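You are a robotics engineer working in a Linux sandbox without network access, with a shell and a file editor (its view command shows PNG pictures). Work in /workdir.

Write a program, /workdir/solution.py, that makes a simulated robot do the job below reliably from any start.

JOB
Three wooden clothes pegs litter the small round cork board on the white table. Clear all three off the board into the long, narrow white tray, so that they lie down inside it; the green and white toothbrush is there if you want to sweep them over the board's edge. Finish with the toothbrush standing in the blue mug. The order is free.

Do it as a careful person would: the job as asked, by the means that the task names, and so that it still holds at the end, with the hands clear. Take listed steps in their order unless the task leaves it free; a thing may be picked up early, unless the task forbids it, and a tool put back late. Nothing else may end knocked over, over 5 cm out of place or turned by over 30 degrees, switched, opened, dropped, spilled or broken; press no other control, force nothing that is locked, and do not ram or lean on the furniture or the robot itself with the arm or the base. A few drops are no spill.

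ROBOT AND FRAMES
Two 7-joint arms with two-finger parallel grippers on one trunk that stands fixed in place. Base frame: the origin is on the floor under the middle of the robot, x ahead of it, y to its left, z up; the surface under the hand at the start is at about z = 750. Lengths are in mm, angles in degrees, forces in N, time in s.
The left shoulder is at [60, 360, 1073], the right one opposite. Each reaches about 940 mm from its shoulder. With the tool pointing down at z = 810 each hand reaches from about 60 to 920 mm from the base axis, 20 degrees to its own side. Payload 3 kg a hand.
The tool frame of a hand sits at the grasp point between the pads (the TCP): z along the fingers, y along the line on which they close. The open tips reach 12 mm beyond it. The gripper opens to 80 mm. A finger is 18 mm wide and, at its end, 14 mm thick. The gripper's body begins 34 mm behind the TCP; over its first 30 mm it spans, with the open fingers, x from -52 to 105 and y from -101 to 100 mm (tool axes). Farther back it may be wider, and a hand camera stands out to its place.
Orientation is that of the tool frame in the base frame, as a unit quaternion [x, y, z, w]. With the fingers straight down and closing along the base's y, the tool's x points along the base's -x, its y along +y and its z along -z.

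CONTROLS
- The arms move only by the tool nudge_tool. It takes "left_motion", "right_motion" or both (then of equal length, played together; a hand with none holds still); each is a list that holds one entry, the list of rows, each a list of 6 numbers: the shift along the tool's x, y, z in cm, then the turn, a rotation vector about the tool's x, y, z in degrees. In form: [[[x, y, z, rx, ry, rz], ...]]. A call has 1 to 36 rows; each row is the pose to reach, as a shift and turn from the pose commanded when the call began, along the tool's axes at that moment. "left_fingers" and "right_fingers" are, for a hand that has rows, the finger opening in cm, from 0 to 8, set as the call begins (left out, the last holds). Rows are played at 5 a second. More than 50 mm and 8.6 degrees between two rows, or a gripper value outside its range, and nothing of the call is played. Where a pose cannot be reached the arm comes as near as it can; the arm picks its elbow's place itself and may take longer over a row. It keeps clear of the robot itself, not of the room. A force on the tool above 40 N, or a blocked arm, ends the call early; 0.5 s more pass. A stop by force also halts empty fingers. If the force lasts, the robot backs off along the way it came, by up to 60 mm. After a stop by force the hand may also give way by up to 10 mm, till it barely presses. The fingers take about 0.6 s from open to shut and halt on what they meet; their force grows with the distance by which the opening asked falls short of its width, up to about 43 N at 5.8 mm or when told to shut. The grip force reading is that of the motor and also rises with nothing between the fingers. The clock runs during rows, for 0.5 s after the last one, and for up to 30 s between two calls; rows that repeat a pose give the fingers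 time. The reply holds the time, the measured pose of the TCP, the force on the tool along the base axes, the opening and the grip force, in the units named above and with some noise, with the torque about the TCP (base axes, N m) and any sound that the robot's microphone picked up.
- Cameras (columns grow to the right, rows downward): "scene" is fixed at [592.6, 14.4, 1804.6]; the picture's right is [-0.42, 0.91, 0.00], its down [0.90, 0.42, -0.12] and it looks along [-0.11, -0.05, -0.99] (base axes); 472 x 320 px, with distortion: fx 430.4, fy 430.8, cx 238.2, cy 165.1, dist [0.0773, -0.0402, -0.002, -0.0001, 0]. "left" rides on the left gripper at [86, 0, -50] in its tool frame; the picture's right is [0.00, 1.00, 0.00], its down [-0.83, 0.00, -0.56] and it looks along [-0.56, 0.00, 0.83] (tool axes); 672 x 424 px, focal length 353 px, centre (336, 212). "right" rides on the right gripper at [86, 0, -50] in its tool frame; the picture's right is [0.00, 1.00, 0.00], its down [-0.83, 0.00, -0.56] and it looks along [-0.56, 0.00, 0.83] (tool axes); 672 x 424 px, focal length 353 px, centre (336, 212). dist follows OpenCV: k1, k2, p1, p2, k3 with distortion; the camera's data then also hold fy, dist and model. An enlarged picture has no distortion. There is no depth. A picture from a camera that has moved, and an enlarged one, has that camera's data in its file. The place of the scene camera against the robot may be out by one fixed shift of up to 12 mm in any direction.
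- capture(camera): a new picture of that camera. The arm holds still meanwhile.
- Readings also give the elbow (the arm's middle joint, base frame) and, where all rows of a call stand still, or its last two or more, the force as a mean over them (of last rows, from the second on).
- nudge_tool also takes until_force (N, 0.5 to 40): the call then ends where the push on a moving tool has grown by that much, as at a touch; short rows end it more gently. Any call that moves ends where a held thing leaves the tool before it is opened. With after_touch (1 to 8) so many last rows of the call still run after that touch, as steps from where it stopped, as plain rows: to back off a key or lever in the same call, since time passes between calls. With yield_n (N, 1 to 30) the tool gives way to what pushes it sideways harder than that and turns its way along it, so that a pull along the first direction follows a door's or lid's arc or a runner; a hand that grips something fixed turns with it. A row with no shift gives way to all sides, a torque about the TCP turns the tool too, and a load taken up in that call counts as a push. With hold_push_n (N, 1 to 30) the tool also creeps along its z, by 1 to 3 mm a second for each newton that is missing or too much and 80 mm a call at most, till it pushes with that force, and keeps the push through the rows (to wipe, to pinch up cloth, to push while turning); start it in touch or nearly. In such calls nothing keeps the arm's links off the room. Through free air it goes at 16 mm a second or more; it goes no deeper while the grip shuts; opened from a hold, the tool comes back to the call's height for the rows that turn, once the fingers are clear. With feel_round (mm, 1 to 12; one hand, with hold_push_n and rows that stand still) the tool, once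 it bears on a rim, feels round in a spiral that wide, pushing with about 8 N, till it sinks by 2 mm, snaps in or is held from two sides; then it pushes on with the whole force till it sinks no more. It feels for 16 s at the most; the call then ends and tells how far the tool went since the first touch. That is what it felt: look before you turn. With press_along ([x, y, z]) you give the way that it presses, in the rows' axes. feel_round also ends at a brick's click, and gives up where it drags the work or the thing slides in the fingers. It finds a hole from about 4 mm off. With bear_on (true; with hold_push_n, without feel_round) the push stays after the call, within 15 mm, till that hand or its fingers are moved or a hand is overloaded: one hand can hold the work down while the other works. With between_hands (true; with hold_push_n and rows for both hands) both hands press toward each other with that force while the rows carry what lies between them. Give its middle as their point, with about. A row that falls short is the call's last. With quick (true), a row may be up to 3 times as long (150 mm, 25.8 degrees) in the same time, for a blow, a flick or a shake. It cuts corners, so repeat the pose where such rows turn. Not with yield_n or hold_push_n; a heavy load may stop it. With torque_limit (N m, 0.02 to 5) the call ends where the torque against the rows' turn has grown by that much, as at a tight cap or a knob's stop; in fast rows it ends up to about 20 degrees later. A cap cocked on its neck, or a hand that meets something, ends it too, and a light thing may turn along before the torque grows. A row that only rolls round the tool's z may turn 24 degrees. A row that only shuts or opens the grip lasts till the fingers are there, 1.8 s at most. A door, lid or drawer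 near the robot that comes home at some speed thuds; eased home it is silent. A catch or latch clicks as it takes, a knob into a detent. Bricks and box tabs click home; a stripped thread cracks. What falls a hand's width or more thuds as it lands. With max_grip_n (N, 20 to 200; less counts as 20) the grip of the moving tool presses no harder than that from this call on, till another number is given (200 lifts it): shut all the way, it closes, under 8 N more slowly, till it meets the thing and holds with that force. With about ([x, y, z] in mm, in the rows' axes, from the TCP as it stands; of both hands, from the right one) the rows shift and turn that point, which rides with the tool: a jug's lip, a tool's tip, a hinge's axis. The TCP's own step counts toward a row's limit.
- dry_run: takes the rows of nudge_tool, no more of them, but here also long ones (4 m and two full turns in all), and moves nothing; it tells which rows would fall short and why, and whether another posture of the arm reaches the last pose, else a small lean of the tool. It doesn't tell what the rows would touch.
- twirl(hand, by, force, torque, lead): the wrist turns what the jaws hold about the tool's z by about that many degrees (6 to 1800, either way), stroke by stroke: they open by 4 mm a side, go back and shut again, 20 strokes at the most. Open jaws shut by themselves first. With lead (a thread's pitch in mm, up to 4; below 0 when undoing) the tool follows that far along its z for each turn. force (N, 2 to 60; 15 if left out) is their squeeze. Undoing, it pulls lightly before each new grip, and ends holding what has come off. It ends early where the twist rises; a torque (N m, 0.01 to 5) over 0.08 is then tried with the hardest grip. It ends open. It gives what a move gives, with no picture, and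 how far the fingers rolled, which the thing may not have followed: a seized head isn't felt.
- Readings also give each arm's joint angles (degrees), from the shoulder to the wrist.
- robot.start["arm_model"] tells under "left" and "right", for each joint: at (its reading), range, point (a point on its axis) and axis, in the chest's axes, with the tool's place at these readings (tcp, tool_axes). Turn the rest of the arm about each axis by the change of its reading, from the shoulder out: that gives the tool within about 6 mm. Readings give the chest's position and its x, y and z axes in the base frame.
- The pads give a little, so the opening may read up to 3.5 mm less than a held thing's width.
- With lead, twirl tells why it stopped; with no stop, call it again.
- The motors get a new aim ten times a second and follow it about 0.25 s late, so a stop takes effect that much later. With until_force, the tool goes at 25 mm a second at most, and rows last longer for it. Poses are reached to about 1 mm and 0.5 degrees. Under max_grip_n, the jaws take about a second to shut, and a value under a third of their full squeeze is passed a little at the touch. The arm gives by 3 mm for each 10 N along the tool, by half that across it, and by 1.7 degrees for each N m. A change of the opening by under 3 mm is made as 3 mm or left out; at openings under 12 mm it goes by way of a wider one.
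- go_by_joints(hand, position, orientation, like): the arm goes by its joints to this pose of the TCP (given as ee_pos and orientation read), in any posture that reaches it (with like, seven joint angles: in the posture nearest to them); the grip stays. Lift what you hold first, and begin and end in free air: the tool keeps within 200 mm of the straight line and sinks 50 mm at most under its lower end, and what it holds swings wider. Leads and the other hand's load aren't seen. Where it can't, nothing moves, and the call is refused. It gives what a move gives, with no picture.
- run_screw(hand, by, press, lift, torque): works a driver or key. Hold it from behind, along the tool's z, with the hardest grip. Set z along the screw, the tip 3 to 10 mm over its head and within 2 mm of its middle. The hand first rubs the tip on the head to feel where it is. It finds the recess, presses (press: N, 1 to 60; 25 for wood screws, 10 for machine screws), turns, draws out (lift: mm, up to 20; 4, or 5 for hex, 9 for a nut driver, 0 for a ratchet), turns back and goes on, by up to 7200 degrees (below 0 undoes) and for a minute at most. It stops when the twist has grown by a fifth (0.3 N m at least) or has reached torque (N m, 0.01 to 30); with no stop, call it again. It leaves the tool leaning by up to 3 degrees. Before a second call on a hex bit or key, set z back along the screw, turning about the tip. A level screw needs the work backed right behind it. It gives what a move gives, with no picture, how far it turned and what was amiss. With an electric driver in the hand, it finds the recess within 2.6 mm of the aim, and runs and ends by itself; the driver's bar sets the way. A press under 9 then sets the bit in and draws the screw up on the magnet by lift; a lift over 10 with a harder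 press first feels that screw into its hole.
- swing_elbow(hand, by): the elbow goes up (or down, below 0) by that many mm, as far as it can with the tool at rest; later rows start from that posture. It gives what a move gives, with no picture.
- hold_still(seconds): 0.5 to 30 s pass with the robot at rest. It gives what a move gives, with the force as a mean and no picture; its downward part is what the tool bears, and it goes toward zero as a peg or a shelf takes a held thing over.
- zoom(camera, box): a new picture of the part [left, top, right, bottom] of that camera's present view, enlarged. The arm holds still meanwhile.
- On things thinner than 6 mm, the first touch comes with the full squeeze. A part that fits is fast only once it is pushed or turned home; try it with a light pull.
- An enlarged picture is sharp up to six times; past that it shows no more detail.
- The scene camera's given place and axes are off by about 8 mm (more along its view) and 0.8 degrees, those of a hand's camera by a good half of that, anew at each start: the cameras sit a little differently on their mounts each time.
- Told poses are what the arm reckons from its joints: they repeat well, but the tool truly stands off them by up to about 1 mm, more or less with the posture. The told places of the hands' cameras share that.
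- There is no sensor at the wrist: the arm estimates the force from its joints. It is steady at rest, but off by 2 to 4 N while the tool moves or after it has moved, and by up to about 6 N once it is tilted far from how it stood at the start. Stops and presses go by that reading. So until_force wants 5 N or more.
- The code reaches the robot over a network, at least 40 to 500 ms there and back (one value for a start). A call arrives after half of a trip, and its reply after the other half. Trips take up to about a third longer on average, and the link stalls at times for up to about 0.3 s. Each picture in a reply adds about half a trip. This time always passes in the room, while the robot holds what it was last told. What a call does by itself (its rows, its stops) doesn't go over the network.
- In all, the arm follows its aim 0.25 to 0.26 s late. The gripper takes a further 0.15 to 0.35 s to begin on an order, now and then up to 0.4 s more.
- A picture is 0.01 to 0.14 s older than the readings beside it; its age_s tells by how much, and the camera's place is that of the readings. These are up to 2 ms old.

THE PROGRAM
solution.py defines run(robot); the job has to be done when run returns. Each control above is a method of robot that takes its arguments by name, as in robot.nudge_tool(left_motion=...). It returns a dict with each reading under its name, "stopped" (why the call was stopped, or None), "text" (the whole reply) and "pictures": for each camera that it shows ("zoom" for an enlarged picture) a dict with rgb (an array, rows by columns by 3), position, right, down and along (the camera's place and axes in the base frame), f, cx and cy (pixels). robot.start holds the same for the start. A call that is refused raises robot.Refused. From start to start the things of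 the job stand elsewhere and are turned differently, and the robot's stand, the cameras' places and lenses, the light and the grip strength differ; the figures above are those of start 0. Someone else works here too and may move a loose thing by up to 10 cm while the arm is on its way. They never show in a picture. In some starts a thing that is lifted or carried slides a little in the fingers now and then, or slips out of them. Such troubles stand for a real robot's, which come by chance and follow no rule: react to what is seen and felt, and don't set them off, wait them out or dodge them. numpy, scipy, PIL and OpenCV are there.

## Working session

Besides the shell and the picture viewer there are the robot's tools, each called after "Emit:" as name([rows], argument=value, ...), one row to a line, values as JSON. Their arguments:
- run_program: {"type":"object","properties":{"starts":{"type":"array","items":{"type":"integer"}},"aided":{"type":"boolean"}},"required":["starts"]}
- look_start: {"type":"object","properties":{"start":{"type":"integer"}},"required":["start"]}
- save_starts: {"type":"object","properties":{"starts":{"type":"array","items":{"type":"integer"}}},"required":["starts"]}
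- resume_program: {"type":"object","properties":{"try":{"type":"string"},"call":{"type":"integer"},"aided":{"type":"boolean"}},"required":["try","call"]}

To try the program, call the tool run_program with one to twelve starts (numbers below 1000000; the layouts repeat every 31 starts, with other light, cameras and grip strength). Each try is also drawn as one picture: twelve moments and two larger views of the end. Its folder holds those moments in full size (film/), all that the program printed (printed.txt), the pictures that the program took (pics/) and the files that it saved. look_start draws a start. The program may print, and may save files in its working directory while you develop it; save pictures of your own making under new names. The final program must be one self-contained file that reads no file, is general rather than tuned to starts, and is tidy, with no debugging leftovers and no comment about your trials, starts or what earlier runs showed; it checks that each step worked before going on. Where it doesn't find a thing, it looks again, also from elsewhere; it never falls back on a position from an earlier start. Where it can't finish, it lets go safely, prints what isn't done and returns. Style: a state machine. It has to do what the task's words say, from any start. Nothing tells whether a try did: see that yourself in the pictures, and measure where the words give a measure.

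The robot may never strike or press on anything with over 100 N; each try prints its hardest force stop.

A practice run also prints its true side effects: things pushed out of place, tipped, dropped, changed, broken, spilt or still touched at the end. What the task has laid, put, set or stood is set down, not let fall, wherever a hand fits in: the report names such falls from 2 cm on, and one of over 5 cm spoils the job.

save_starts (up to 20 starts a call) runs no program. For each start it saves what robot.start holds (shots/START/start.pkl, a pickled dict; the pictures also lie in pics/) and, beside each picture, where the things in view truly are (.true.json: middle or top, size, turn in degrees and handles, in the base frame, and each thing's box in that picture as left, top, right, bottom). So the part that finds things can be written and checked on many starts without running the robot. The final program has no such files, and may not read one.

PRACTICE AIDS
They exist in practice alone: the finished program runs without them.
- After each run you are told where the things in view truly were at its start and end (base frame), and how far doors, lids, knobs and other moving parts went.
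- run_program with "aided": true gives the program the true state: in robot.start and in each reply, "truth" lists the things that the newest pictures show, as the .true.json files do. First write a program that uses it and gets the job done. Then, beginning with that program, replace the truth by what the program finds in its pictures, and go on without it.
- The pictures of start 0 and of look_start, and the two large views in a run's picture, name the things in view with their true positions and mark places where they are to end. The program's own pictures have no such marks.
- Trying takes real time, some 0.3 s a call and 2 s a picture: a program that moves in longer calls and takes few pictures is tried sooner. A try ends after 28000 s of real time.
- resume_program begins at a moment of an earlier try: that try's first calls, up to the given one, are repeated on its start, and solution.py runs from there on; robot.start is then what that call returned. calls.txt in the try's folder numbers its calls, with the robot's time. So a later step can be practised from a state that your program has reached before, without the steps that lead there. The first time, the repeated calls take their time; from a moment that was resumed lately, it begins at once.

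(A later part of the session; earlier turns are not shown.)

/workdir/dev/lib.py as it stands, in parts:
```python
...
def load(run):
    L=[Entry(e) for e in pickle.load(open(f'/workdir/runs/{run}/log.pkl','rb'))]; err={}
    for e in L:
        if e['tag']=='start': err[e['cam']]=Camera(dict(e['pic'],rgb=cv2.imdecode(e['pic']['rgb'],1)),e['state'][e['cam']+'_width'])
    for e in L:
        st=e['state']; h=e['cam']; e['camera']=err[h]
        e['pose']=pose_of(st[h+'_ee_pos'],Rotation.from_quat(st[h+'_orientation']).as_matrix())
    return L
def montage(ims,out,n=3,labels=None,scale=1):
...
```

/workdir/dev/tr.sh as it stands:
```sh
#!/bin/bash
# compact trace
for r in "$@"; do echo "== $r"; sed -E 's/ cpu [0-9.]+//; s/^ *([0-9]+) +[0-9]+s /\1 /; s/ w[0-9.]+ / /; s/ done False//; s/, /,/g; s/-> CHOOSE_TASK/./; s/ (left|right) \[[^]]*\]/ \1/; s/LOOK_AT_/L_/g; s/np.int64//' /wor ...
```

Emit:
run_program(starts=[93,95,97,98,101,105,110,116], aided=true)

```text
start 93: the program ran to its end; ended at 870 s after 427 calls; force stops 0; side effects: none; picture: runs/013_start93/film.png
truly, at the start (base frame, mm): clothes peg middle [666.0, 77.0, 784.0], turned 87.0 degrees; drip tray middle [646.0, 164.0, 761.0], turned 88.0 degrees; clothes peg middle [610.0, 79.0, 784.0], turned 87.0 degrees; clothes peg middle [638.0, 78.0, 784.0], turned 87.0 degrees; old toothbrush middle [516.0, -348.0, 758.0], turned 67.0 degrees; mug middle [581.0, -134.0, 797.0], turned -85.0 degrees; spray bottle trigger middle [636.0, -308.0, 975.0], turned to -0.0 degrees (shut 0.0, open 20.0); spray bottle middle [671.0, -320.0, 885.0], turned -20.0 degrees; blue cold water paddle middle [850.0, 398.0, 950.0], turned to -0.0 degrees (shut 0.0, open 20.0); measuring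 jug middle [675.0, -475.0, 822.0], turned -90.0 degrees; coaster middle [632.0, 76.0, 776.0], turned 87.0 degrees; red hot water paddle middle [854.0, 501.0, 950.0], turned to -0.0 degrees (shut 0.0, open 20.0); dry dropping middle [711.0, 378.0, 752.0], turned -35.0 degrees; dispenser plug middle [770.0, -575.0, 930.0], turned 180.0 degrees
truly, at the end (base frame, mm): clothes peg middle [648.0, 186.0, 758.0], turned 101.0 degrees; drip tray middle [640.0, 155.0, 761.0], turned 90.0 degrees; clothes peg middle [618.0, 165.0, 758.0], turned 90.0 degrees; clothes peg middle [637.0, 168.0, 758.0], turned 98.0 degrees; old toothbrush middle [587.0, -97.0, 838.0], turned 72.0 degrees; mug middle [581.0, -134.0, 797.0], turned -85.0 degrees; spray bottle trigger middle [636.0, -308.0, 975.0], turned to -0.0 degrees (shut 0.0, open 20.0); spray bottle middle [671.0, -320.0, 885.0], turned -20.0 degrees; measuring jug middle [675.0, -475.0, 822.0], turned -90.0 degrees; dispenser plug middle [770.0, -575.0, 930.0], turned 180.0 degrees
truly, parts that move: spray bottle trigger turns from 0 (shut) to 20 (open) degrees: -0 at the start, -0 to -0 on the way, -0 at the end; blue cold water paddle turns from 0 (shut) to 20 (open) degrees: -0 at the start, -0 to -0 on the way, -0 at the end; red hot water paddle turns from 0 (shut) to 20 (open) degrees: -0 at the start, -0 to -0 on the way, -0 at the end
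Not done: the three pegs were not all seen lying in the tray.

start 95: the program ran to its end; ended at 711 s after 374 calls; force stops 0; side effects: none; picture: runs/013_start95/film.png
truly, at the start (base frame, mm): clothes peg middle [407.0, 186.0, 784.0], turned -91.0 degrees; drip tray middle [430.0, 100.0, 761.0], turned -90.0 degrees; clothes peg middle [463.0, 186.0, 784.0], turned -91.0 degrees; clothes peg middle [435.0, 186.0, 784.0], turned -91.0 degrees; old toothbrush middle [399.0, -161.0, 758.0], turned -93.0 degrees; mug middle [577.0, -143.0, 797.0], turned 139.0 degrees; blue cold water paddle middle [850.0, 398.0, 950.0], turned to -0.0 degrees (shut 0.0, open 20.0); red hot water paddle middle [854.0, 500.0, 950.0], turned to -0.0 degrees (shut 0.0, open 20.0); spray bottle middle [496.0, -320.0, 885.0], turned -20.0 degrees; dry dropping middle [711.0, 378.0, 752.0], turned -35.0 degrees; coaster middle [441.0, 188.0, 776.0], turned -91.0 degrees; water dispenser middle [990.0, 447.0, 942.0], turned -92.0 degrees
truly, at the end (base frame, mm): clothes peg middle [418.0, 86.0, 758.0], turned -90.0 degrees; drip tray middle [430.0, 99.0, 761.0], turned -90.0 degrees; clothes peg middle [449.0, 83.0, 758.0], turned -90.0 degrees; clothes peg middle [434.0, 88.0, 758.0], turned -92.0 degrees; old toothbrush middle [567.0, -142.0, 848.0], turned 150.0 degrees; mug middle [578.0, -143.0, 797.0], turned 139.0 degrees; spray bottle trigger middle [461.0, -308.0, 975.0], turned to -0.0 degrees (shut 0.0, open 20.0); spray bottle middle [496.0, -320.0, 885.0], turned -20.0 degrees; measuring jug middle [501.0, -475.0, 822.0], turned -90.0 degrees; coaster middle [452.0, 244.0, 767.0], turned -81.0 degrees; dispenser plug middle [770.0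, -575.0, 930.0], turned 180.0 degrees
truly, parts that move: blue cold water paddle turns from 0 (shut) to 20 (open) degrees: -0 at the start, -0 to -0 on the way, -0 at the end; red hot water paddle turns from 0 (shut) to 20 (open) degrees: -0 at the start, -0 to -0 on the way, -0 at the end; spray bottle trigger turns from 0 (shut) to 20 (open) degrees: -0 at the start, -0 to -0 on the way, -0 at the end

start 97: the program ran to its end; ended at 569 s after 292 calls; force stops 0; side effects: none; picture: runs/013_start97/film.png
truly, at the start (base frame, mm): clothes peg middle [562.0, -49.0, 784.0], turned 27.0 degrees; drip tray middle [628.0, 12.0, 761.0], turned 28.0 degrees; clothes peg middle [536.0, 0.0, 784.0], turned 27.0 degrees; clothes peg middle [549.0, -24.0, 784.0], turned 27.0 degrees; old toothbrush middle [472.0, -400.0, 758.0], turned 45.0 degrees; mug middle [599.0, -208.0, 797.0], turned -25.0 degrees; spray bottle trigger middle [610.0, -408.0, 975.0], turned to -0.0 degrees (shut 0.0, open 20.0); spray bottle middle [645.0, -420.0, 885.0], turned -20.0 degrees; coaster middle [544.0, -20.0, 776.0], turned 27.0 degrees; measuring jug middle [649.0, -575.0, 822.0], turned -90.0 degrees; dispenser plug middle [770.0, -675.0, 930.0], turned 180.0 degrees
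truly, at the end (base frame, mm): clothes peg middle [619.0, -7.0, 758.0], turned 37.0 degrees; drip tray middle [632.0, 7.0, 761.0], turned 27.0 degrees; clothes peg middle [638.0, 36.0, 758.0], turned 28.0 degrees; clothes peg middle [641.0, 25.0, 758.0], turned 28.0 degrees; old toothbrush middle [577.0, -220.0, 838.0], turned -105.0 degrees; mug middle [599.0, -208.0, 797.0], turned -25.0 degrees; spray bottle trigger middle [610.0, -408.0, 975.0], turned to -0.0 degrees (shut 0.0, open 20.0); spray bottle middle [645.0, -420.0, 885.0], turned -20.0 degrees
truly, parts that move: spray bottle trigger turns from 0 (shut) to 20 (open) degrees: -0 at the start, -0 to -0 on the way, -0 at the end; red hot water paddle turns from 0 (shut) to 20 (open) degrees: -0 at the start, -0 to -0 on the way, -0 at the end; blue cold water paddle turns from 0 (shut) to 20 (open) degrees: -0 at the start, -0 to -0 on the way, -0 at the end

start 98: the program ran to its end; ended at 1125 s after 478 calls; force stops 0; side effects: coaster tipped; dropping table6 was pushed out of place; picture: runs/013_start98/film.png
truly, at the start (base frame, mm): clothes peg middle [655.0, 87.0, 784.0], turned 173.0 degrees; drip tray middle [566.0, 73.0, 761.0], turned 174.0 degrees; clothes peg middle [648.0, 31.0, 784.0], turned 173.0 degrees; clothes peg middle [651.0, 59.0, 784.0], turned 173.0 degrees; old toothbrush middle [332.0, -184.0, 758.0], turned -101.0 degrees; mug middle [673.0, -164.0, 797.0], turned 125.0 degrees; spray bottle trigger middle [482.0, -358.0, 975.0], turned to -0.0 degrees (shut 0.0, open 20.0); spray bottle middle [517.0, -370.0, 885.0], turned -20.0 degrees; blue cold water paddle middle [850.0, 348.0, 950.0], turned to -0.0 degrees (shut 0.0,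 open 20.0); coaster middle [653.0, 53.0, 776.0], turned 173.0 degrees; red hot water paddle middle [854.0, 450.0, 950.0], turned to -0.0 degrees (shut 0.0, open 20.0)
truly, at the end (base frame, mm): clothes peg middle [546.0, 88.0, 758.0], turned 178.0 degrees; drip tray middle [566.0, 73.0, 761.0], turned 174.0 degrees; clothes peg middle [547.0, 56.0, 758.0], turned 174.0 degrees; clothes peg middle [548.0, 72.0, 758.0], turned 175.0 degrees; old toothbrush middle [674.0, -83.0, 758.0], turned 5.0 degrees; mug middle [673.0, -164.0, 797.0], turned 125.0 degrees; spray bottle trigger middle [482.0, -358.0, 975.0], turned to -0.0 degrees (shut 0.0, open 20.0); spray bottle middle [517.0, -370.0, 885.0], turned -20.0 degrees; measuring jug middle [521.0, -525.0, 822.0], turned -90.0 degrees
truly, parts that move: spray bottle trigger turns from 0 (shut) to 20 (open) degrees: -0 at the start, -0 to -0 on the way, -0 at the end; blue cold water paddle turns from 0 (shut) to 20 (open) degrees: -0 at the start, -0 to -0 on the way, -0 at the end; red hot water paddle turns from 0 (shut) to 20 (open) degrees: -0 at the start, -0 to -0 on the way, -0 at the end
Not done: the toothbrush was not seen standing in the mug.

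start 101: the program ran to its end; ended at 857 s after 423 calls; force stops 0; side effects: none; picture: runs/013_start101/film.png
truly, at the start (base frame, mm): clothes peg middle [626.0, 44.0, 784.0], turned 94.0 degrees; drip tray middle [596.0, 128.0, 761.0], turned 95.0 degrees; clothes peg middle [570.0, 40.0, 784.0], turned 94.0 degrees; clothes peg middle [598.0, 42.0, 784.0], turned 94.0 degrees; old toothbrush middle [309.0, -191.0, 758.0], turned 88.0 degrees; mug middle [667.0, -103.0, 797.0], turned 44.0 degrees; spray bottle trigger middle [580.0, -264.0, 975.0], turned to -0.0 degrees (shut 0.0, open 20.0); blue cold water paddle middle [850.0, 348.0, 950.0], turned to -0.0 degrees (shut 0.0, open 20.0); spray bottle middle [615.0, -276.0, 885.0], turned -20.0 degrees; red hot water paddle middle [854.0, 450.0, 950.0], turned to -0.0 degrees (shut 0.0, open 20.0); measuring jug middle [620.0, -432.0, 822.0], turned -90.0 degrees; dry dropping middle [711.0, 328.0, 752.0], turned -35.0 degrees; water dispenser middle [990.0, 397.0, 942.0], turned -92.0 degrees; coaster middle [593.0, 39.0, 776.0], turned 94.0 degrees; dispenser plug middle [770.0, -625.0, 930.0], turned 180.0 degrees
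truly, at the end (base frame, mm): clothes peg middle [626.0, 39.0, 784.0], turned 86.0 degrees; drip tray middle [597.0, 129.0, 761.0], turned 95.0 degrees; clothes peg middle [597.0, 131.0, 758.0], turned 118.0 degrees; clothes peg middle [599.0, 178.0, 758.0], turned 111.0 degrees; old toothbrush middle [671.0, -126.0, 837.0], turned -32.0 degrees; mug middle [667.0, -103.0, 797.0], turned 44.0 degrees; spray bottle trigger middle [580.0, -264.0, 975.0], turned to -0.0 degrees (shut 0.0, open 20.0); spray bottle middle [615.0, -276.0, 885.0], turned -20.0 degrees; measuring jug middle [620.0, -432.0, 822.0], turned -90.0 degrees
truly, parts that move: spray bottle trigger turns from 0 (shut) to 20 (open) degrees: -0 at the start, -0 to -0 on the way, -0 at the end; blue cold water paddle turns from 0 (shut) to 20 (open) degrees: -0 at the start, -0 to -0 on the way, -0 at the end; red hot water paddle turns from 0 (shut) to 20 (open) degrees: -0 at the start, -0 to -0 on the way, -0 at the end
Not done: the three pegs were not all seen lying in the tray.

start 105: the program ran to its end; ended at 495 s after 267 calls; force stops 0; side effects: none; picture: runs/013_start105/film.png
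truly, at the start (base frame, mm): clothes peg middle [486.0, 104.0, 784.0], turned -16.0 degrees; drip tray middle [576.0, 102.0, 761.0], turned -15.0 degrees; clothes peg middle [502.0, 158.0, 784.0], turned -16.0 degrees; clothes peg middle [494.0, 131.0, 784.0], turned -16.0 degrees; old toothbrush middle [447.0, -310.0, 758.0], turned -92.0 degrees; mug middle [670.0, -218.0, 797.0], turned 84.0 degrees; spray bottle trigger middle [641.0, -358.0, 975.0], turned to -0.0 degrees (shut 0.0, open 20.0); coaster middle [493.0, 137.0, 776.0], turned -16.0 degrees; spray bottle middle [676.0, -370.0, 885.0], turned -20.0 degrees; measuring jug middle [681.0, -525.0, 822.0], turned -90.0 degrees
truly, at the end (base frame, mm): clothes peg middle [581.0, 85.0, 758.0], turned -13.0 degrees; drip tray middle [576.0, 102.0, 761.0], turned -15.0 degrees; clothes peg middle [598.0, 116.0, 758.0], turned -15.0 degrees; clothes peg middle [589.0, 100.0, 758.0], turned -15.0 degrees; old toothbrush middle [690.0, -256.0, 832.0], turned -44.0 degrees; mug middle [670.0, -221.0, 797.0], turned 87.0 degrees; spray bottle trigger middle [641.0, -358.0, 975.0], turned to -0.0 degrees (shut 0.0, open 20.0); spray bottle middle [676.0, -370.0, 885.0], turned -20.0 degrees; measuring jug middle [681.0, -525.0, 822.0], turned -90.0 degrees
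truly, parts that move: spray bottle trigger turns from 0 (shut) to 20 (open) degrees: -0 at the start, -0 to -0 on the way, -0 at the end; red hot water paddle turns from 0 (shut) to 20 (open) degrees: -0 at the start, -0 to -0 on the way, -0 at the end; blue cold water paddle turns from 0 (shut) to 20 (open) degrees: -0 at the start, -0 to -0 on the way, -0 at the end

start 110: the program ran to its end; ended at 1303 s after 586 calls; force stops 1, the hardest at 40 N; side effects: none; picture: runs/013_start110/film.png
truly, at the start (base frame, mm): clothes peg middle [578.0, -145.0, 784.0], turned 45.0 degrees; drip tray middle [623.0, -67.0, 761.0], turned 46.0 degrees; clothes peg middle [539.0, -105.0, 784.0], turned 45.0 degrees; clothes peg middle [559.0, -125.0, 784.0], turned 45.0 degrees; old toothbrush middle [372.0, -289.0, 758.0], turned -28.0 degrees; mug middle [701.0, 99.0, 797.0], turned 6.0 degrees; spray bottle trigger middle [580.0, -289.0, 975.0], turned to -0.0 degrees (shut 0.0, open 20.0); spray bottle middle [615.0, -301.0, 885.0], turned -20.0 degrees; measuring jug middle [620.0, -456.0, 822.0], turned -90.0 degrees; blue cold water paddle middle [850.0, 348.0, 950.0], turned to -0.0 degrees (shut 0.0, open 20.0); dispenser plug middle [770.0, -625.0, 930.0], turned 180.0 degrees; red hot water paddle middle [854.0, 450.0, 950.0], turned to -0.0 degrees (shut 0.0, open 20.0)
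truly, at the end (base frame, mm): clothes peg middle [634.0, -50.0, 758.0], turned 42.0 degrees; drip tray middle [624.0, -67.0, 761.0], turned 46.0 degrees; clothes peg middle [635.0, -88.0, 759.0], turned 45.0 degrees; clothes peg middle [624.0, -40.0, 758.0], turned 46.0 degrees; old toothbrush middle [659.0, -51.0, 764.0], turned 39.0 degrees; mug middle [701.0, 99.0, 797.0], turned 6.0 degrees; spray bottle trigger middle [580.0, -289.0, 975.0], turned to -0.0 degrees (shut 0.0, open 20.0); spray bottle middle [615.0, -301.0, 885.0], turned -20.0 degrees; measuring jug middle [620.0, -456.0, 822.0], turned -90.0 degrees; blue cold water paddle middle [850.0, 348.0, 950.0], turned to -0.0 degrees (shut 0.0, open 20.0)
truly, parts that move: spray bottle trigger turns from 0 (shut) to 20 (open) degrees: -0 at the start, -0 to -0 on the way, -0 at the end; blue cold water paddle turns from 0 (shut) to 20 (open) degrees: -0 at the start, -0 to -0 on the way, -0 at the end; red hot water paddle turns from 0 (shut) to 20 (open) degrees: -0 at the start, -0 to -0 on the way, -0 at the end
Not done: the three pegs were not all seen lying in the tray.
Not done: the toothbrush was not seen standing in the mug.

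start 116: the program ran to its end; ended at 552 s after 364 calls; force stops 0; side effects: none; picture: runs/013_start116/film.png
truly, at the start (base frame, mm): clothes peg middle [476.0, 305.0, 784.0], turned -91.0 degrees; drip tray middle [499.0, 218.0, 761.0], turned -90.0 degrees; clothes peg middle [532.0, 304.0, 784.0], turned -91.0 degrees; clothes peg middle [504.0, 304.0, 784.0], turned -91.0 degrees; old toothbrush middle [294.0, 129.0, 758.0], turned -60.0 degrees; mug middle [614.0, 130.0, 797.0], turned 70.0 degrees; spray bottle trigger middle [530.0, -190.0, 975.0], turned to -0.0 degrees (shut 0.0, open 20.0); spray bottle middle [565.0, -202.0, 885.0], turned -20.0 degrees; coaster middle [510.0, 306.0, 776.0], turned -91.0 degrees
truly, at the end (base frame, mm): drip tray middle [496.0, 219.0, 761.0], turned -88.0 degrees; clothes peg middle [519.0, 202.0, 758.0], turned -90.0 degrees; clothes peg middle [507.0, 203.0, 758.0], turned -90.0 degrees; old toothbrush middle [616.0, 92.0, 838.0], turned -71.0 degrees; mug middle [616.0, 127.0, 797.0], turned 66.0 degrees; spray bottle trigger middle [530.0, -190.0, 975.0], turned to -0.0 degrees (shut 0.0, open 20.0); spray bottle middle [565.0, -202.0, 885.0], turned -20.0 degrees; measuring jug middle [570.0, -357.0, 822.0], turned -90.0 degrees; blue cold water paddle middle [800.0, 348.0, 950.0], turned to -0.0 degrees (shut 0.0, open 20.0); coaster middle [509.0, 319.0, 776.0], turned -79.0 degrees; red hot water paddle middle [804.0, 451.0, 950.0], turned to -0.0 degrees (shut 0.0, open 20.0); dispenser plug middle [720.0, -625.0, 930.0], turned 180.0 degrees
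truly, parts that move: spray bottle trigger turns from 0 (shut) to 20 (open) degrees: -0 at the start, -0 to -0 on the way, -0 at the end; blue cold water paddle turns from 0 (shut) to 20 (open) degrees: -0 at the start, -0 to -0 on the way, -0 at the end; red hot water paddle turns from 0 (shut) to 20 (open) degrees: -0 at the start, -0 to -0 on the way, -0 at the end
```

```bash
cd /workdir && N=32 dev/tr.sh 013_start93 013_start98
```

```text
== 013_start93
20 L_PEGS -> PICK_PEG left tray [647,163,89] 0[-86,-21,784,-1,0] 0[-85,7,784,-1,0] 0[-85,34,784,-1,0] (90,0,0,0) fall 0
  ** PEG DROP 0.67
37 L_PEGS -> PICK_PEG left tray [645,163,88] 0[-86,-23,784,-1,0] 0[-85,4,784,-1,0] 0[-6,21,769,170,31] (90,0,0,0) fall 0
  ** PEG DROP 0.95
53 L_PEGS -> PICK_PEG left tray [646,163,88] 0[12,4,758,10,0] 0[-86,-22,784,-1,0] 1[-86,-14,785,-3,0] (0,-33,(-17),28) fall 13
59 PICK_PEG . left 
62 L_PEGS -> PICK_PEG left tray [646,163,88] 0[12,4,758,10,0] 0[-86,-22,784,-1,0] 1[-86,-14,785,-3,0] (0,-33,(-17),0) fall 18
68 PICK_PEG . left 
71 L_PEGS -> PICK_PEG left tray [646,163,88] 0[12,4,758,10,0] 0[-86,-22,784,-1,0] 0[-5,24,769,173,30] (90,0,0,0) fall 0
  ** PEG DROP 0.93
87 L_PEGS . right tray [646,163,88] 0[30,-7,758,11,0] 0[12,4,758,10,0] 0[-5,23,767,173,29]
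94 L_PEGS . right tray [646,163,88] 0[31,-7,758,11,0] 0[12,4,758,10,0] 0[-12,24,771,-6,-26]
101 L_PEGS . right tray [646,163,88] 0[31,-7,758,11,0] 0[12,4,758,10,0] 0[-5,23,767,173,30]
108 L_PEGS . right tray [646,163,88] 0[31,-7,758,11,0] 0[12,4,758,10,0] 0[-5,23,768,173,30]
115 L_PEGS . right tray [646,163,88] 0[31,-7,758,11,0] 0[12,4,758,10,0] 0[-13,24,771,-6,-26]
122 L_PEGS . right tray [646,163,88] 0[31,-7,758,11,0] 0[12,4,758,10,0] 0[-13,24,772,-6,-26]
129 L_PEGS . right tray [646,163,88] 0[31,-7,758,11,0] 0[12,4,758,10,0] 0[-13,24,771,-6,-26]
136 L_PEGS . right tray [646,164,88] 0[30,-7,758,11,0] 0[12,4,758,10,0] 0[-13,24,771,-6,-26]
143 L_PEGS . right tray [646,163,88] 0[30,-7,758,12,0] 0[12,4,758,10,0] 0[-13,24,771,-6,-26]
150 L_PEGS . right tray [646,163,88] 0[31,-7,758,11,0] 0[12,4,758,10,0] 0[-13,24,772,-6,-26]
157 L_PEGS . right tray [646,163,88] 0[31,-7,758,11,0] 0[12,4,758,10,0] 0[-13,24,771,-6,-26]
164 L_PEGS . right tray [646,163,88] 0[30,-7,758,11,0] 0[12,4,758,10,0] 0[-13,24,772,-6,-26]
171 L_PEGS . right tray [646,163,88] 0[30,-7,758,11,0] 0[12,4,758,10,0] 0[-13,24,772,-6,-26]
178 L_PEGS . right tray [646,163,88] 0[31,-7,758,11,0] 0[12,4,758,10,0] 0[-13,24,771,-6,-25]
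185 L_PEGS . right tray [646,163,88] 0[31,-7,758,11,0] 0[12,4,758,10,0] 0[-13,24,771,-6,-26]
192 L_PEGS . right tray [646,163,88] 0[31,-7,758,11,0] 0[12,5,758,10,0] 0[-13,24,772,-6,-26]
199 L_PEGS . right tray [646,163,88] 0[30,-7,758,11,0] 0[12,4,758,10,0] 0[-13,24,771,-6,-26]
206 L_PEGS . right tray [646,163,88] 0[31,-7,758,11,0] 0[12,5,758,10,0] 0[-13,24,771,-6,-26]
213 L_PEGS . right tray [646,163,88] 0[30,-7,758,11,0] 0[12,4,758,10,0] 0[-13,24,771,-6,-26]
220 L_PEGS . right tray [646,164,88] 0[30,-7,758,11,0] 0[12,5,758,10,0] 0[-5,24,769,173,30]
227 L_PEGS . right tray [646,164,88] 0[30,-7,758,11,0] 0[12,4,758,10,0] 0[-5,24,769,173,30]
234 L_PEGS . right tray [646,163,88] 0[31,-7,758,11,0] 0[12,4,758,10,0] 0[-13,24,771,-6,-26]
== 013_start98
20 L_PEGS -> PICK_PEG left tray [566,74,174] 0[-86,-22,784,-1,0] 0[-86,6,784,-1,0] 0[-86,34,784,-1,0] (90,0,0,0) fall 0
40 L_PEGS -> PICK_PEG left tray [566,74,175] 0[17,20,758,-1,0] 0[-90,-21,784,-1,0] 0[-89,7,784,-1,0] (90,0,0,0) fall 0 <coaster moved 5 z776>
59 L_PEGS -> PICK_PEG left tray [567,74,175] 0[17,4,758,0,0] 0[17,20,758,-1,0] 0[-90,-21,784,-1,0] (90,0,0,0) fall 3
78 L_PEGS . left tray [567,74,175] 0[18,4,758,0,0] 0[17,20,758,-1,0] 0[22,-12,758,3,0]
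84 L_BRUSH -> CHOOSE_GRASP right brush [332,-183,754,258,0] <true [[1,0,4],[1,-1,0]]>
91 CHOOSE_GRASP -> PICK_BRUSH left plan_brush ([328,-207,766,-102,28,0],[24,0,11],38,[0,0])
  ** DROP mug [ 601. -151.  914.  -95.   10.    0.]
107 CHECK_MUG . right brush [602,-140,754,-96,0] <true [[1,-1,4],[2,0,0]]>
114 L_PEGS . left tray [566,74,175] 0[17,4,758,0,0] 0[17,20,758,-1,0] 0[21,-12,758,3,0]
121 L_BRUSH -> CHOOSE_GRASP right brush [601,-141,754,-96,0] <true [[0,-1,4],[1,0,0]]>
128 CHOOSE_GRASP -> PICK_BRUSH right plan_shift ([608,-76,763,84,0,0],[-65,0,8],38,[0,0])
138 LAY_BRUSH . right brush [425,-80,755,-30,0]
144 L_BRUSH -> CHOOSE_GRASP right brush [425,-80,754,-30,0] <true [[0,-1,4],[0,0,0]]>
150 CHOOSE_GRASP -> PICK_BRUSH right plan_brush ([447,-92,766,-30,28,0],[24,0,11],38,[0,0])
  ** DROP board [671.  10. 918.  29.  13.   0.]
165 CHECK_MUG . right brush [676,-80,754,6,0] <coaster moved 93 z758> <true [[-2,-3,4],[-2,-2,0]]>
171 L_PEGS . left tray [567,74,175] 0[17,4,758,1,0] 0[22,-12,758,4,0] 0[17,20,758,-1,0]
178 L_BRUSH -> CHOOSE_GRASP right brush [676,-80,754,7,0] <true [[-3,-3,4],[-3,-1,0]]>
185 CHOOSE_GRASP -> PICK_BRUSH right plan_shift ([594,-90,766,187,40,0],[-83,0,11],38,[-12,-21])
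186 PICK_BRUSH . right 
190 L_BRUSH -> CHOOSE_GRASP right brush [676,-80,754,7,0] <true [[-3,-3,3],[-3,-1,0]]>
197 CHOOSE_GRASP -> PICK_BRUSH right plan_shift ([594,-90,766,187,40,0],[-83,0,11],38,[-12,-21])
198 PICK_BRUSH . right 
202 L_BRUSH -> CHOOSE_GRASP right brush [677,-80,754,6,0] <true [[-3,-2,4],[-3,-1,0]]>
209 CHOOSE_GRASP -> PICK_BRUSH left plan_shift ([596,-90,765,6,-12,0],[-82,0,10],38,[-12,-21])
210 PICK_BRUSH . left 
213 L_BRUSH -> CHOOSE_GRASP right brush [676,-80,754,6,0] <true [[-3,-2,4],[-3,-1,0]]>
220 CHOOSE_GRASP -> PICK_BRUSH left plan_shift ([595,-89,765,6,-12,0],[-82,0,10],38,[-12,-21])
221 PICK_BRUSH . left 
224 L_BRUSH -> CHOOSE_GRASP right brush [676,-80,754,6,0] <true [[-3,-2,4],[-3,-1,0]]>
231 CHOOSE_GRASP -> PICK_BRUSH right plan_shift ([594,-89,766,161,40,0],[-83,1,11],32,[0,0])
232 PICK_BRUSH . right 
```

```bash
cd /workdir && N=14 dev/tr.sh 013_start101; N=40 dev/tr.sh 013_start110
```

```text
== 013_start101
20 L_PEGS -> PICK_PEG left tray [598,127,95] 0[-86,-21,784,-1,0] 0[-85,7,784,-1,0] 0[-85,34,784,-1,0] (90,0,0,0) fall 0
  ** PEG DROP 0.85
37 L_PEGS -> PICK_PEG left tray [598,128,96] 0[3,0,758,22,0] 0[-87,-20,784,-2,0] 0[-86,7,784,-2,0] (90,0,0,0) fall 0
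56 L_PEGS . right tray [599,128,95] 0[49,-6,758,16,0] 0[3,0,758,22,0] 0[-87,-21,784,-1,0]
63 L_PEGS . right tray [598,127,95] 0[3,0,758,22,0] 0[50,-6,758,16,0] 0[-86,-21,784,-1,0]
70 L_PEGS . right tray [599,127,95] 0[3,0,758,22,0] 0[49,-6,758,16,0] 0[-86,-21,784,-1,0]
77 L_PEGS . right tray [599,128,95] 0[3,0,758,23,0] 0[49,-6,758,16,0] 0[-87,-21,784,-1,0]
84 L_PEGS . right tray [599,128,95] 0[49,-6,758,16,0] 0[3,0,758,22,0] 0[-87,-21,784,-2,0]
91 L_PEGS . right tray [598,127,95] 0[3,0,758,22,0] 0[49,-6,758,16,0] 0[-86,-22,784,-1,0]
98 L_PEGS . right tray [599,127,95] 0[3,0,758,22,0] 0[49,-6,758,16,0] 0[-86,-21,784,-1,0]
105 L_PEGS . right tray [599,128,95] 0[3,0,758,23,0] 0[49,-6,758,16,0] 0[-87,-21,784,-1,0]
112 L_PEGS . right tray [599,127,95] 0[49,-6,758,16,0] 0[3,0,758,23,0] 0[-86,-22,784,-1,0]
119 L_PEGS . right tray [599,128,95] 0[3,0,758,22,0] 0[49,-6,758,16,0] 0[-87,-21,784,-1,0]
126 L_PEGS . right tray [599,128,95] 0[3,0,758,23,0] 0[49,-6,758,16,0] 0[-86,-21,784,-1,0]
== 013_start110
20 L_PEGS -> PICK_PEG right tray [624,-65,45] 0[-87,34,784,-1,0] 0[-88,-22,784,-1,0] 0[-87,6,784,-1,0] (90,0,0,0) fall 0
  ** PEG DROP 0.82
37 L_PEGS -> PICK_PEG right tray [624,-66,45] 1[-8,-21,759,-1,0] 0[-87,-22,784,-1,0] 0[-87,6,784,-1,0] (90,0,0,0) fall 0
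58 L_PEGS -> PICK_PEG right tray [624,-65,46] 0[19,20,758,-1,0] 1[-8,-21,759,-1,0] 0[-88,-21,784,-1,0] (90,0,0,0) fall 0
79 L_PEGS . right tray [624,-65,45] 0[19,19,758,-1,0] 0[18,3,758,0,0] 1[-8,-21,759,-1,0]
86 L_BRUSH -> CHOOSE_GRASP right brush [373,-289,754,-28,0] <true [[-1,-1,4],[-2,-1,0]]>
93 CHOOSE_GRASP -> PICK_BRUSH right plan_brush ([395,-300,766,-28,28,0],[24,0,11],38,[0,0])
  ** DROP mug [622.  58. 882. -52.   9.   0.]
109 CHECK_MUG . left brush [613,70,766,-54,6] <true [[0,0,5],[0,0,0]]>
116 L_PEGS -> L_BRUSH right tray [624,-65,45] 0[19,19,758,-1,0] 0[18,3,758,0,0] 1[-8,-21,759,0,0]
123 L_BRUSH -> CHOOSE_GRASP left brush [613,70,767,-54,8] <true [[-1,0,4],[-1,0,0]]>
130 CHOOSE_GRASP -> PICK_BRUSH left plan_shift ([575,122,763,-54,0,0],[-64,0,5],38,[0,0])
  !! call 139 PICK_BRUSH stopped in row 1 (left hand): the force on the tool passed its limit at 40 N (the readings are from after the stop); the commanded pose is now the mea [575.0,121.5,762.5] [-1.
140 LAY_BRUSH . left brush [438,80,759,0,0]
146 L_PEGS . right tray [625,-65,45] 0[19,19,758,0,0] 0[18,3,758,0,0] 1[-8,-21,759,0,0]
153 L_BRUSH . left brush [620,69,754,-51,0] <true [[-5,-6,16],[-4,-2,8]]>
160 L_BRUSH -> CHOOSE_GRASP left brush [615,68,768,-54,8] <true [[-1,-1,3],[-2,1,0]]>
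166 CHOOSE_GRASP -> PICK_BRUSH left plan_shift ([577,120,763,-54,0,0],[-64,0,4],38,[0,0])
176 LAY_BRUSH . left brush [438,80,759,0,0]
182 L_BRUSH -> CHOOSE_GRASP left brush [438,80,754,0,0] <true [[-1,1,4],[0,1,0]]>
188 CHOOSE_GRASP -> PICK_BRUSH left plan_brush ([462,81,766,0,28,0],[24,0,11],38,[0,0])
  ** DROP board [ 536. -123.  915.   -8.   21.   -0.]
203 CHECK_MUG . left brush [486,-130,754,-19,0] <coaster moved 23 z777> <true [[-1,14,24],[1,8,12]]>
209 L_PEGS . right tray [625,-65,46] 0[19,19,758,-1,0] 1[-8,-21,759,-1,0] 0[19,3,758,0,0]
216 L_BRUSH -> CHOOSE_GRASP left brush [491,-117,776,-9,13] <true [[0,0,3],[-1,0,-1]]>
223 CHOOSE_GRASP -> PICK_BRUSH left plan_brush ([514,-121,795,-9,28,0],[27,0,12],38,[0,0])
  ** DROP tray [658. -39. 925.  37.  17.   0.]
238 CHECK_MUG . left brush [662,-58,754,36,0] <coaster moved 4 z776> <true [[2,7,10],[1,5,8]]>
244 L_PEGS -> L_BRUSH right tray [624,-66,46] 1[-7,-22,759,-2,0] 0[20,19,758,-1,0] 0[19,5,758,-4,0]
251 L_BRUSH -> CHOOSE_GRASP left brush [661,-55,754,37,0] <true [[1,4,10],[0,3,8]]>
258 CHOOSE_GRASP . left plan_brush ([514,-121,795,-9,28,0],[-157,36,40],38,[0,0])
259 L_PEGS -> L_BRUSH right tray [625,-66,46] 1[-8,-22,759,-3,0] 0[19,19,758,-1,0] 0[18,5,758,-4,0]
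265 L_BRUSH -> CHOOSE_GRASP left brush [662,-55,754,37,0] <true [[0,5,10],[0,4,8]]>
272 CHOOSE_GRASP . left plan_brush ([514,-121,795,-9,28,0],[-157,36,40],38,[0,0])
273 L_PEGS -> L_BRUSH right tray [625,-65,46] 1[-8,-22,759,-2,0] 0[19,19,758,-1,0] 0[18,5,758,-4,0]
279 L_BRUSH -> CHOOSE_GRASP left brush [662,-55,754,37,0] <true [[0,5,10],[-1,4,8]]>
286 CHOOSE_GRASP . left plan_brush ([514,-121,795,-9,28,0],[-158,36,40],38,[0,0])
287 L_PEGS -> L_BRUSH right tray [625,-66,46] 1[-8,-22,759,-2,0] 0[19,19,758,-1,0] 0[18,5,758,-4,0]
293 L_BRUSH -> CHOOSE_GRASP left brush [662,-55,754,37,0] <true [[0,4,10],[0,4,8]]>
300 CHOOSE_GRASP . left plan_brush ([514,-121,795,-9,28,0],[-158,36,40],38,[0,0])
```

```bash
cd /workdir && grep -n "call 139" runs/013_start110/trace.txt; sed -n '132,142p' runs/013_start110/calls.txt | cut -c1-300; cd dev; cat > m36.py <<'E'
from lib import *
ims=[];lab=[]
for run,lo,hi in (('013_start98',181,190),('013_start110',254,258),('013_start93',90,94),('013_start101',59,63)):
    L=load(run)
    for e in L:
        if lo<e['n']<=hi: ims.append(e['view'].rgb*1.2); lab.append(f"{run} {e['n']} {e['tag']}")
montage(ims[:9],'m.png',3,lab,0.8)
E
python m36.py
```

```text
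22:  !! call 139 PICK_BRUSH stopped in row 1 (left hand): the force on the tool passed its limit at 40 N (the readings are from after the stop); the commanded pose is now the mea [575.0, 121.5, 762.5] [-1.0, -0.3, 1.3] 24.5
132 274.6 s nudge_tool
133 275.9 s hold_still
134 276.4 s capture
135 278.6 s nudge_tool
136 280.3 s nudge_tool
137 283.2 s nudge_tool
138 284.4 s nudge_tool
139 285.9 s nudge_tool
140 287.8 s nudge_tool
141 291.4 s nudge_tool
142 294.1 s nudge_tool
```

View /workdir/view/m.png

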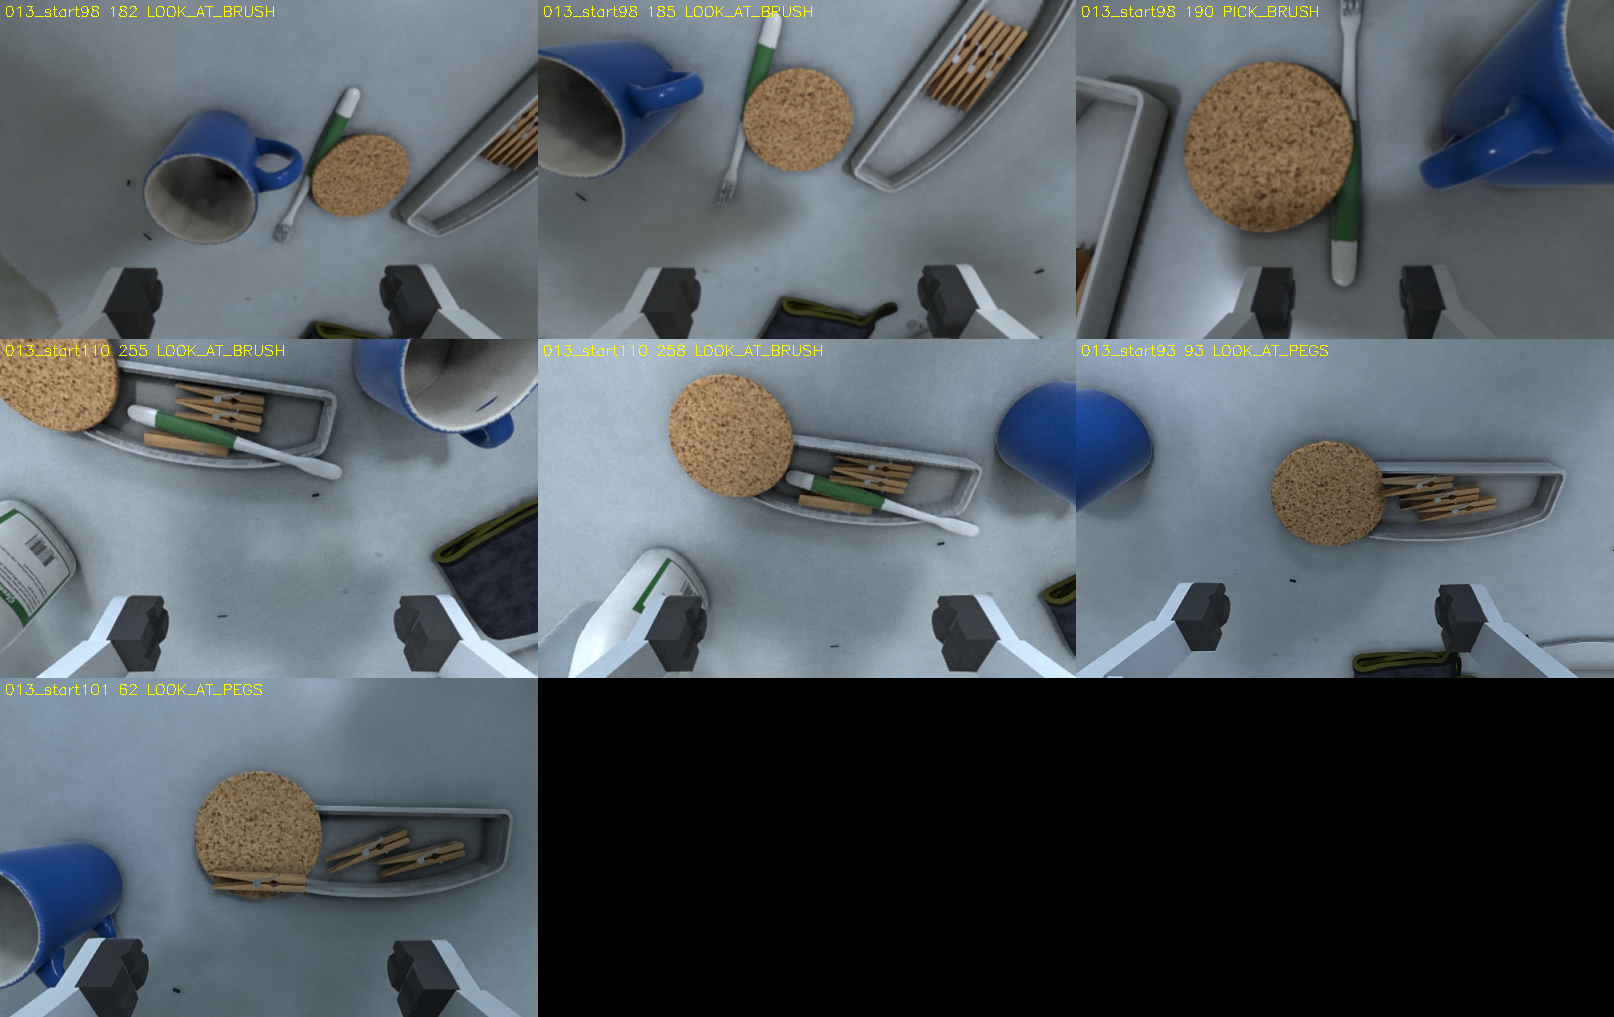

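```bash
cd /workdir && grep -H -B1 -A1 "!! call.*stopped" runs/0*/trace.txt | grep -v "^--" | sed -E 's/runs\///; s/\/trace.txt//; s/the force on the tool passed.*the mea//' | cut -c1-220 | tail -40
```

```text
007_start6-129   215s PICK_BRUSH -> PICK_BRUSH right [441, -307, 815, -77, 28, 0] w40.0 cpu 0.8
010_start1-185   286s CHOOSE_GRASP -> PICK_BRUSH right [480, -341, 1180, 0, 0, 0] w79.7 cpu 0.9 plan_brush [371, -62, 766, -59, 28, 0]
010_start1:  !! call 192 PICK_BRUSH stopped in row 8 (right hand): the force on the tool passed its limit at 40 N (the readings are from after the stop); the commanded pose is now the me [371.3, -62.8, 764.9] [-0.5, -0.1
010_start1-186   290s PICK_BRUSH -> LOOK_AT_MUG right [371, -63, 791, -60, 28, 0] w8.3 cpu 0.1 
010_start1-354   553s PICK_BRUSH -> LOOK_AT_MUG right [371, -20, 791, -60, 28, 0] w8.6 cpu 0.1 
010_start1:  !! call 364 LOOK_AT_MUG stopped in row 9 (right hand): the held thing left the tool; the commanded pose is now the measured one [433.8, -20.4, 856.8] [0.3, -0.3, 0.8] 0.0
010_start1-363   567s LOOK_AT_MUG -> CHECK_MUG right [434, -20, 902, -13, 19, 0] w25.9 cpu 0.7 mug [657, 21, 87] held [16, 0, 21, -28]
010_start3-425   619s PICK_BRUSH -> LAY_BRUSH left [451, 1, 785, 0, 0, 0] w11.7 cpu 0.1 
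010_start3:  !! call 436 LAY_BRUSH stopped in row 13 (left hand): the force on the tool passed its limit at 40 N (the readings are from after the stop); the commanded pose is now the me [438.4, -45.4, 761.8] [-2.0, -0.9,
010_start3-434   632s LAY_BRUSH -> CHOOSE_TASK left [438, -45, 808, 30, 0, 0] w39.7 cpu 0.2 brush [447, -40, 754, 30, 0] done False
010_start8- 91   123s PICK_BRUSH -> LOOK_AT_MUG right [310, -167, 791, 88, 28, 0] w8.2 cpu 0.1 
010_start8:  !! call 101 LOOK_AT_MUG stopped in row 6 (right hand): the held thing left the tool; the commanded pose is now the measured one [427.8, -131.2, 852.3] [-0.8, 0.0, 0.5] 0.0
010_start8-100   136s LOOK_AT_MUG -> CHECK_MUG right [427, -131, 898, 111, 20, 0] w26.0 cpu 0.7 mug [652, -114, 44] held [16, 0, 21, -28]
010_start9- 95   133s PICK_BRUSH -> LOOK_AT_MUG right [350, -206, 792, 172, 28, 0] w8.1 cpu 0.1 
010_start9:  !! call 105 LOOK_AT_MUG stopped in row 13 (right hand): the held thing left the tool; the commanded pose is now the measured one [481.4, -223.3, 935.1] [-0.7, -0.2, -0.5] 0.0
010_start9-104   148s LOOK_AT_MUG -> CHECK_MUG right [481, -224, 980, 105, 9, 0] w26.0 cpu 0.3 mug [635, -215, 114] held [16, 0, 21, -28]
011_start61- 93   179s PICK_BRUSH -> LOOK_AT_MUG right [487, -54, 790, 173, 28, 0] w8.3 cpu 0.1 
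011_start61:  !! call 103 LOOK_AT_MUG stopped in row 21 (right hand): the held thing left the tool; the commanded pose is now the measured one [604.2, -69.2, 919.4] [1.2, 1.1, -2.4] 0.0
011_start61-  !! call 103 ['heard: thud']
012_start31-383   757s PICK_BRUSH -> LOOK_AT_MUG right [431, 80, 790, -1, 28, 0] w8.2 cpu 0.1 
012_start31:  !! call 393 LOOK_AT_MUG stopped in row 5 (right hand): the held thing left the tool; the commanded pose is now the measured one [446.5, 18.5, 851.8] [-2.5, -0.9, 2.4] 0.0
012_start31-392   773s LOOK_AT_MUG -> CHECK_MUG right [446, 19, 897, 21, 20, 0] w26.0 cpu 0.3 mug [577, -116, 277] held [16, 0, 21, -28]
012_start38-205   425s PICK_BRUSH -> LOOK_AT_MUG left [761, 132, 788, -192, 18, 0] w9.2 cpu 0.1 
012_start38:  !! call 216 LOOK_AT_MUG stopped in row 8 (left hand): the held thing left the tool; the commanded pose is now the measured one [700.8, 15.2, 873.3] [-0.2, -1.1, -0.5] 0.0
012_start38-215   446s LOOK_AT_MUG -> CHECK_MUG left [701, 15, 918, -152, 11, 0] w25.9 cpu 0.4 mug [695, -201, 279] held [20, 0, 18, -18]
012_start40-107   193s CHOOSE_GRASP -> PICK_BRUSH right [438, -135, 944, 24, 25, 0] w80.2 cpu 0.6 plan_brush ([350, -204, 766, 172, 28, 0], [24, 0, 11], 38, [0, 0])
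012_start40:  !! call 113 PICK_BRUSH stopped in row 9 (right hand): the force on the tool passed its limit at 40 N (the readings are from after the stop); the commanded pose is now the me [350.1, -205.3, 764.8] [-1.9, -0
012_start40-107   193s PICK_BRUSH -> LOOK_AT_MUG right [351, -206, 791, 172, 28, 0] w8.4 cpu 0.1 
012_start40-141   259s CHOOSE_GRASP -> PICK_BRUSH right [601, 136, 978, 38, 5, 0] w79.8 cpu 0.4 plan_brush ([589, 87, 795, 187, 28, 0], [25, 0, 9], 38, [0, 0])
012_start40:  !! call 151 PICK_BRUSH stopped in row 1 (right hand): the held thing left the tool; the commanded pose is now the measured one [588.8, 87.0, 819.4] [-1.4, 1.5, 0.5] 0.0
012_start40-141   259s PICK_BRUSH -> CHOOSE_TASK right [588, 86, 864, 186, 28, 0] w38.0 cpu 0.1 
013_start101-351   732s CARRY_BRUSH -> STAND_BRUSH right [679, -128, 987, -30, -16, 0] w5.0 cpu 0.7 mug [654, -114, 45] held [10, 0, 31, -54]
013_start101:  !! call 355 STAND_BRUSH stopped in row 19 (right hand): the held thing left the tool; the commanded pose is now the measured one [680.1, -129.4, 896.4] [-2.8, 1.4, 0.3] 0.0
013_start101-354   736s STAND_BRUSH -> CHECK_MUG right [680, -130, 942, -30, -17, 0] w25.9 cpu 0.1 
013_start110-130   265s CHOOSE_GRASP -> PICK_BRUSH left [480, 341, 1181, 0, 0, 0] w80.0 cpu 1.5 plan_shift ([575, 122, 763, -54, 0, 0], [-64, 0, 5], 38, [0, 0])
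013_start110:  !! call 139 PICK_BRUSH stopped in row 1 (left hand):  [575.0, 121.5, 762.5] [-1.0, -0.3, 1.3] 24.5
013_start110-131   269s PICK_BRUSH -> LAY_BRUSH left [574, 121, 787, -54, 0, 0] w24.5 cpu 0.1 
013_start116-210   328s PICK_BRUSH -> LAY_BRUSH left [498, 196, 801, -65, 0, 0] w13.5 cpu 0.1 
013_start116:  !! call 220 LAY_BRUSH stopped in row 9 (left hand): the held thing left the tool; the commanded pose is now the measured one [358.7, 35.5, 796.8] [0.3, 0.8, 0.4] 0.0
013_start116-219   342s LAY_BRUSH -> CHECK_MUG left [359, 36, 842, -21, 3, 0] w26.0 cpu 0.2 brush [419, 12, 754, -21, 0] done False
```

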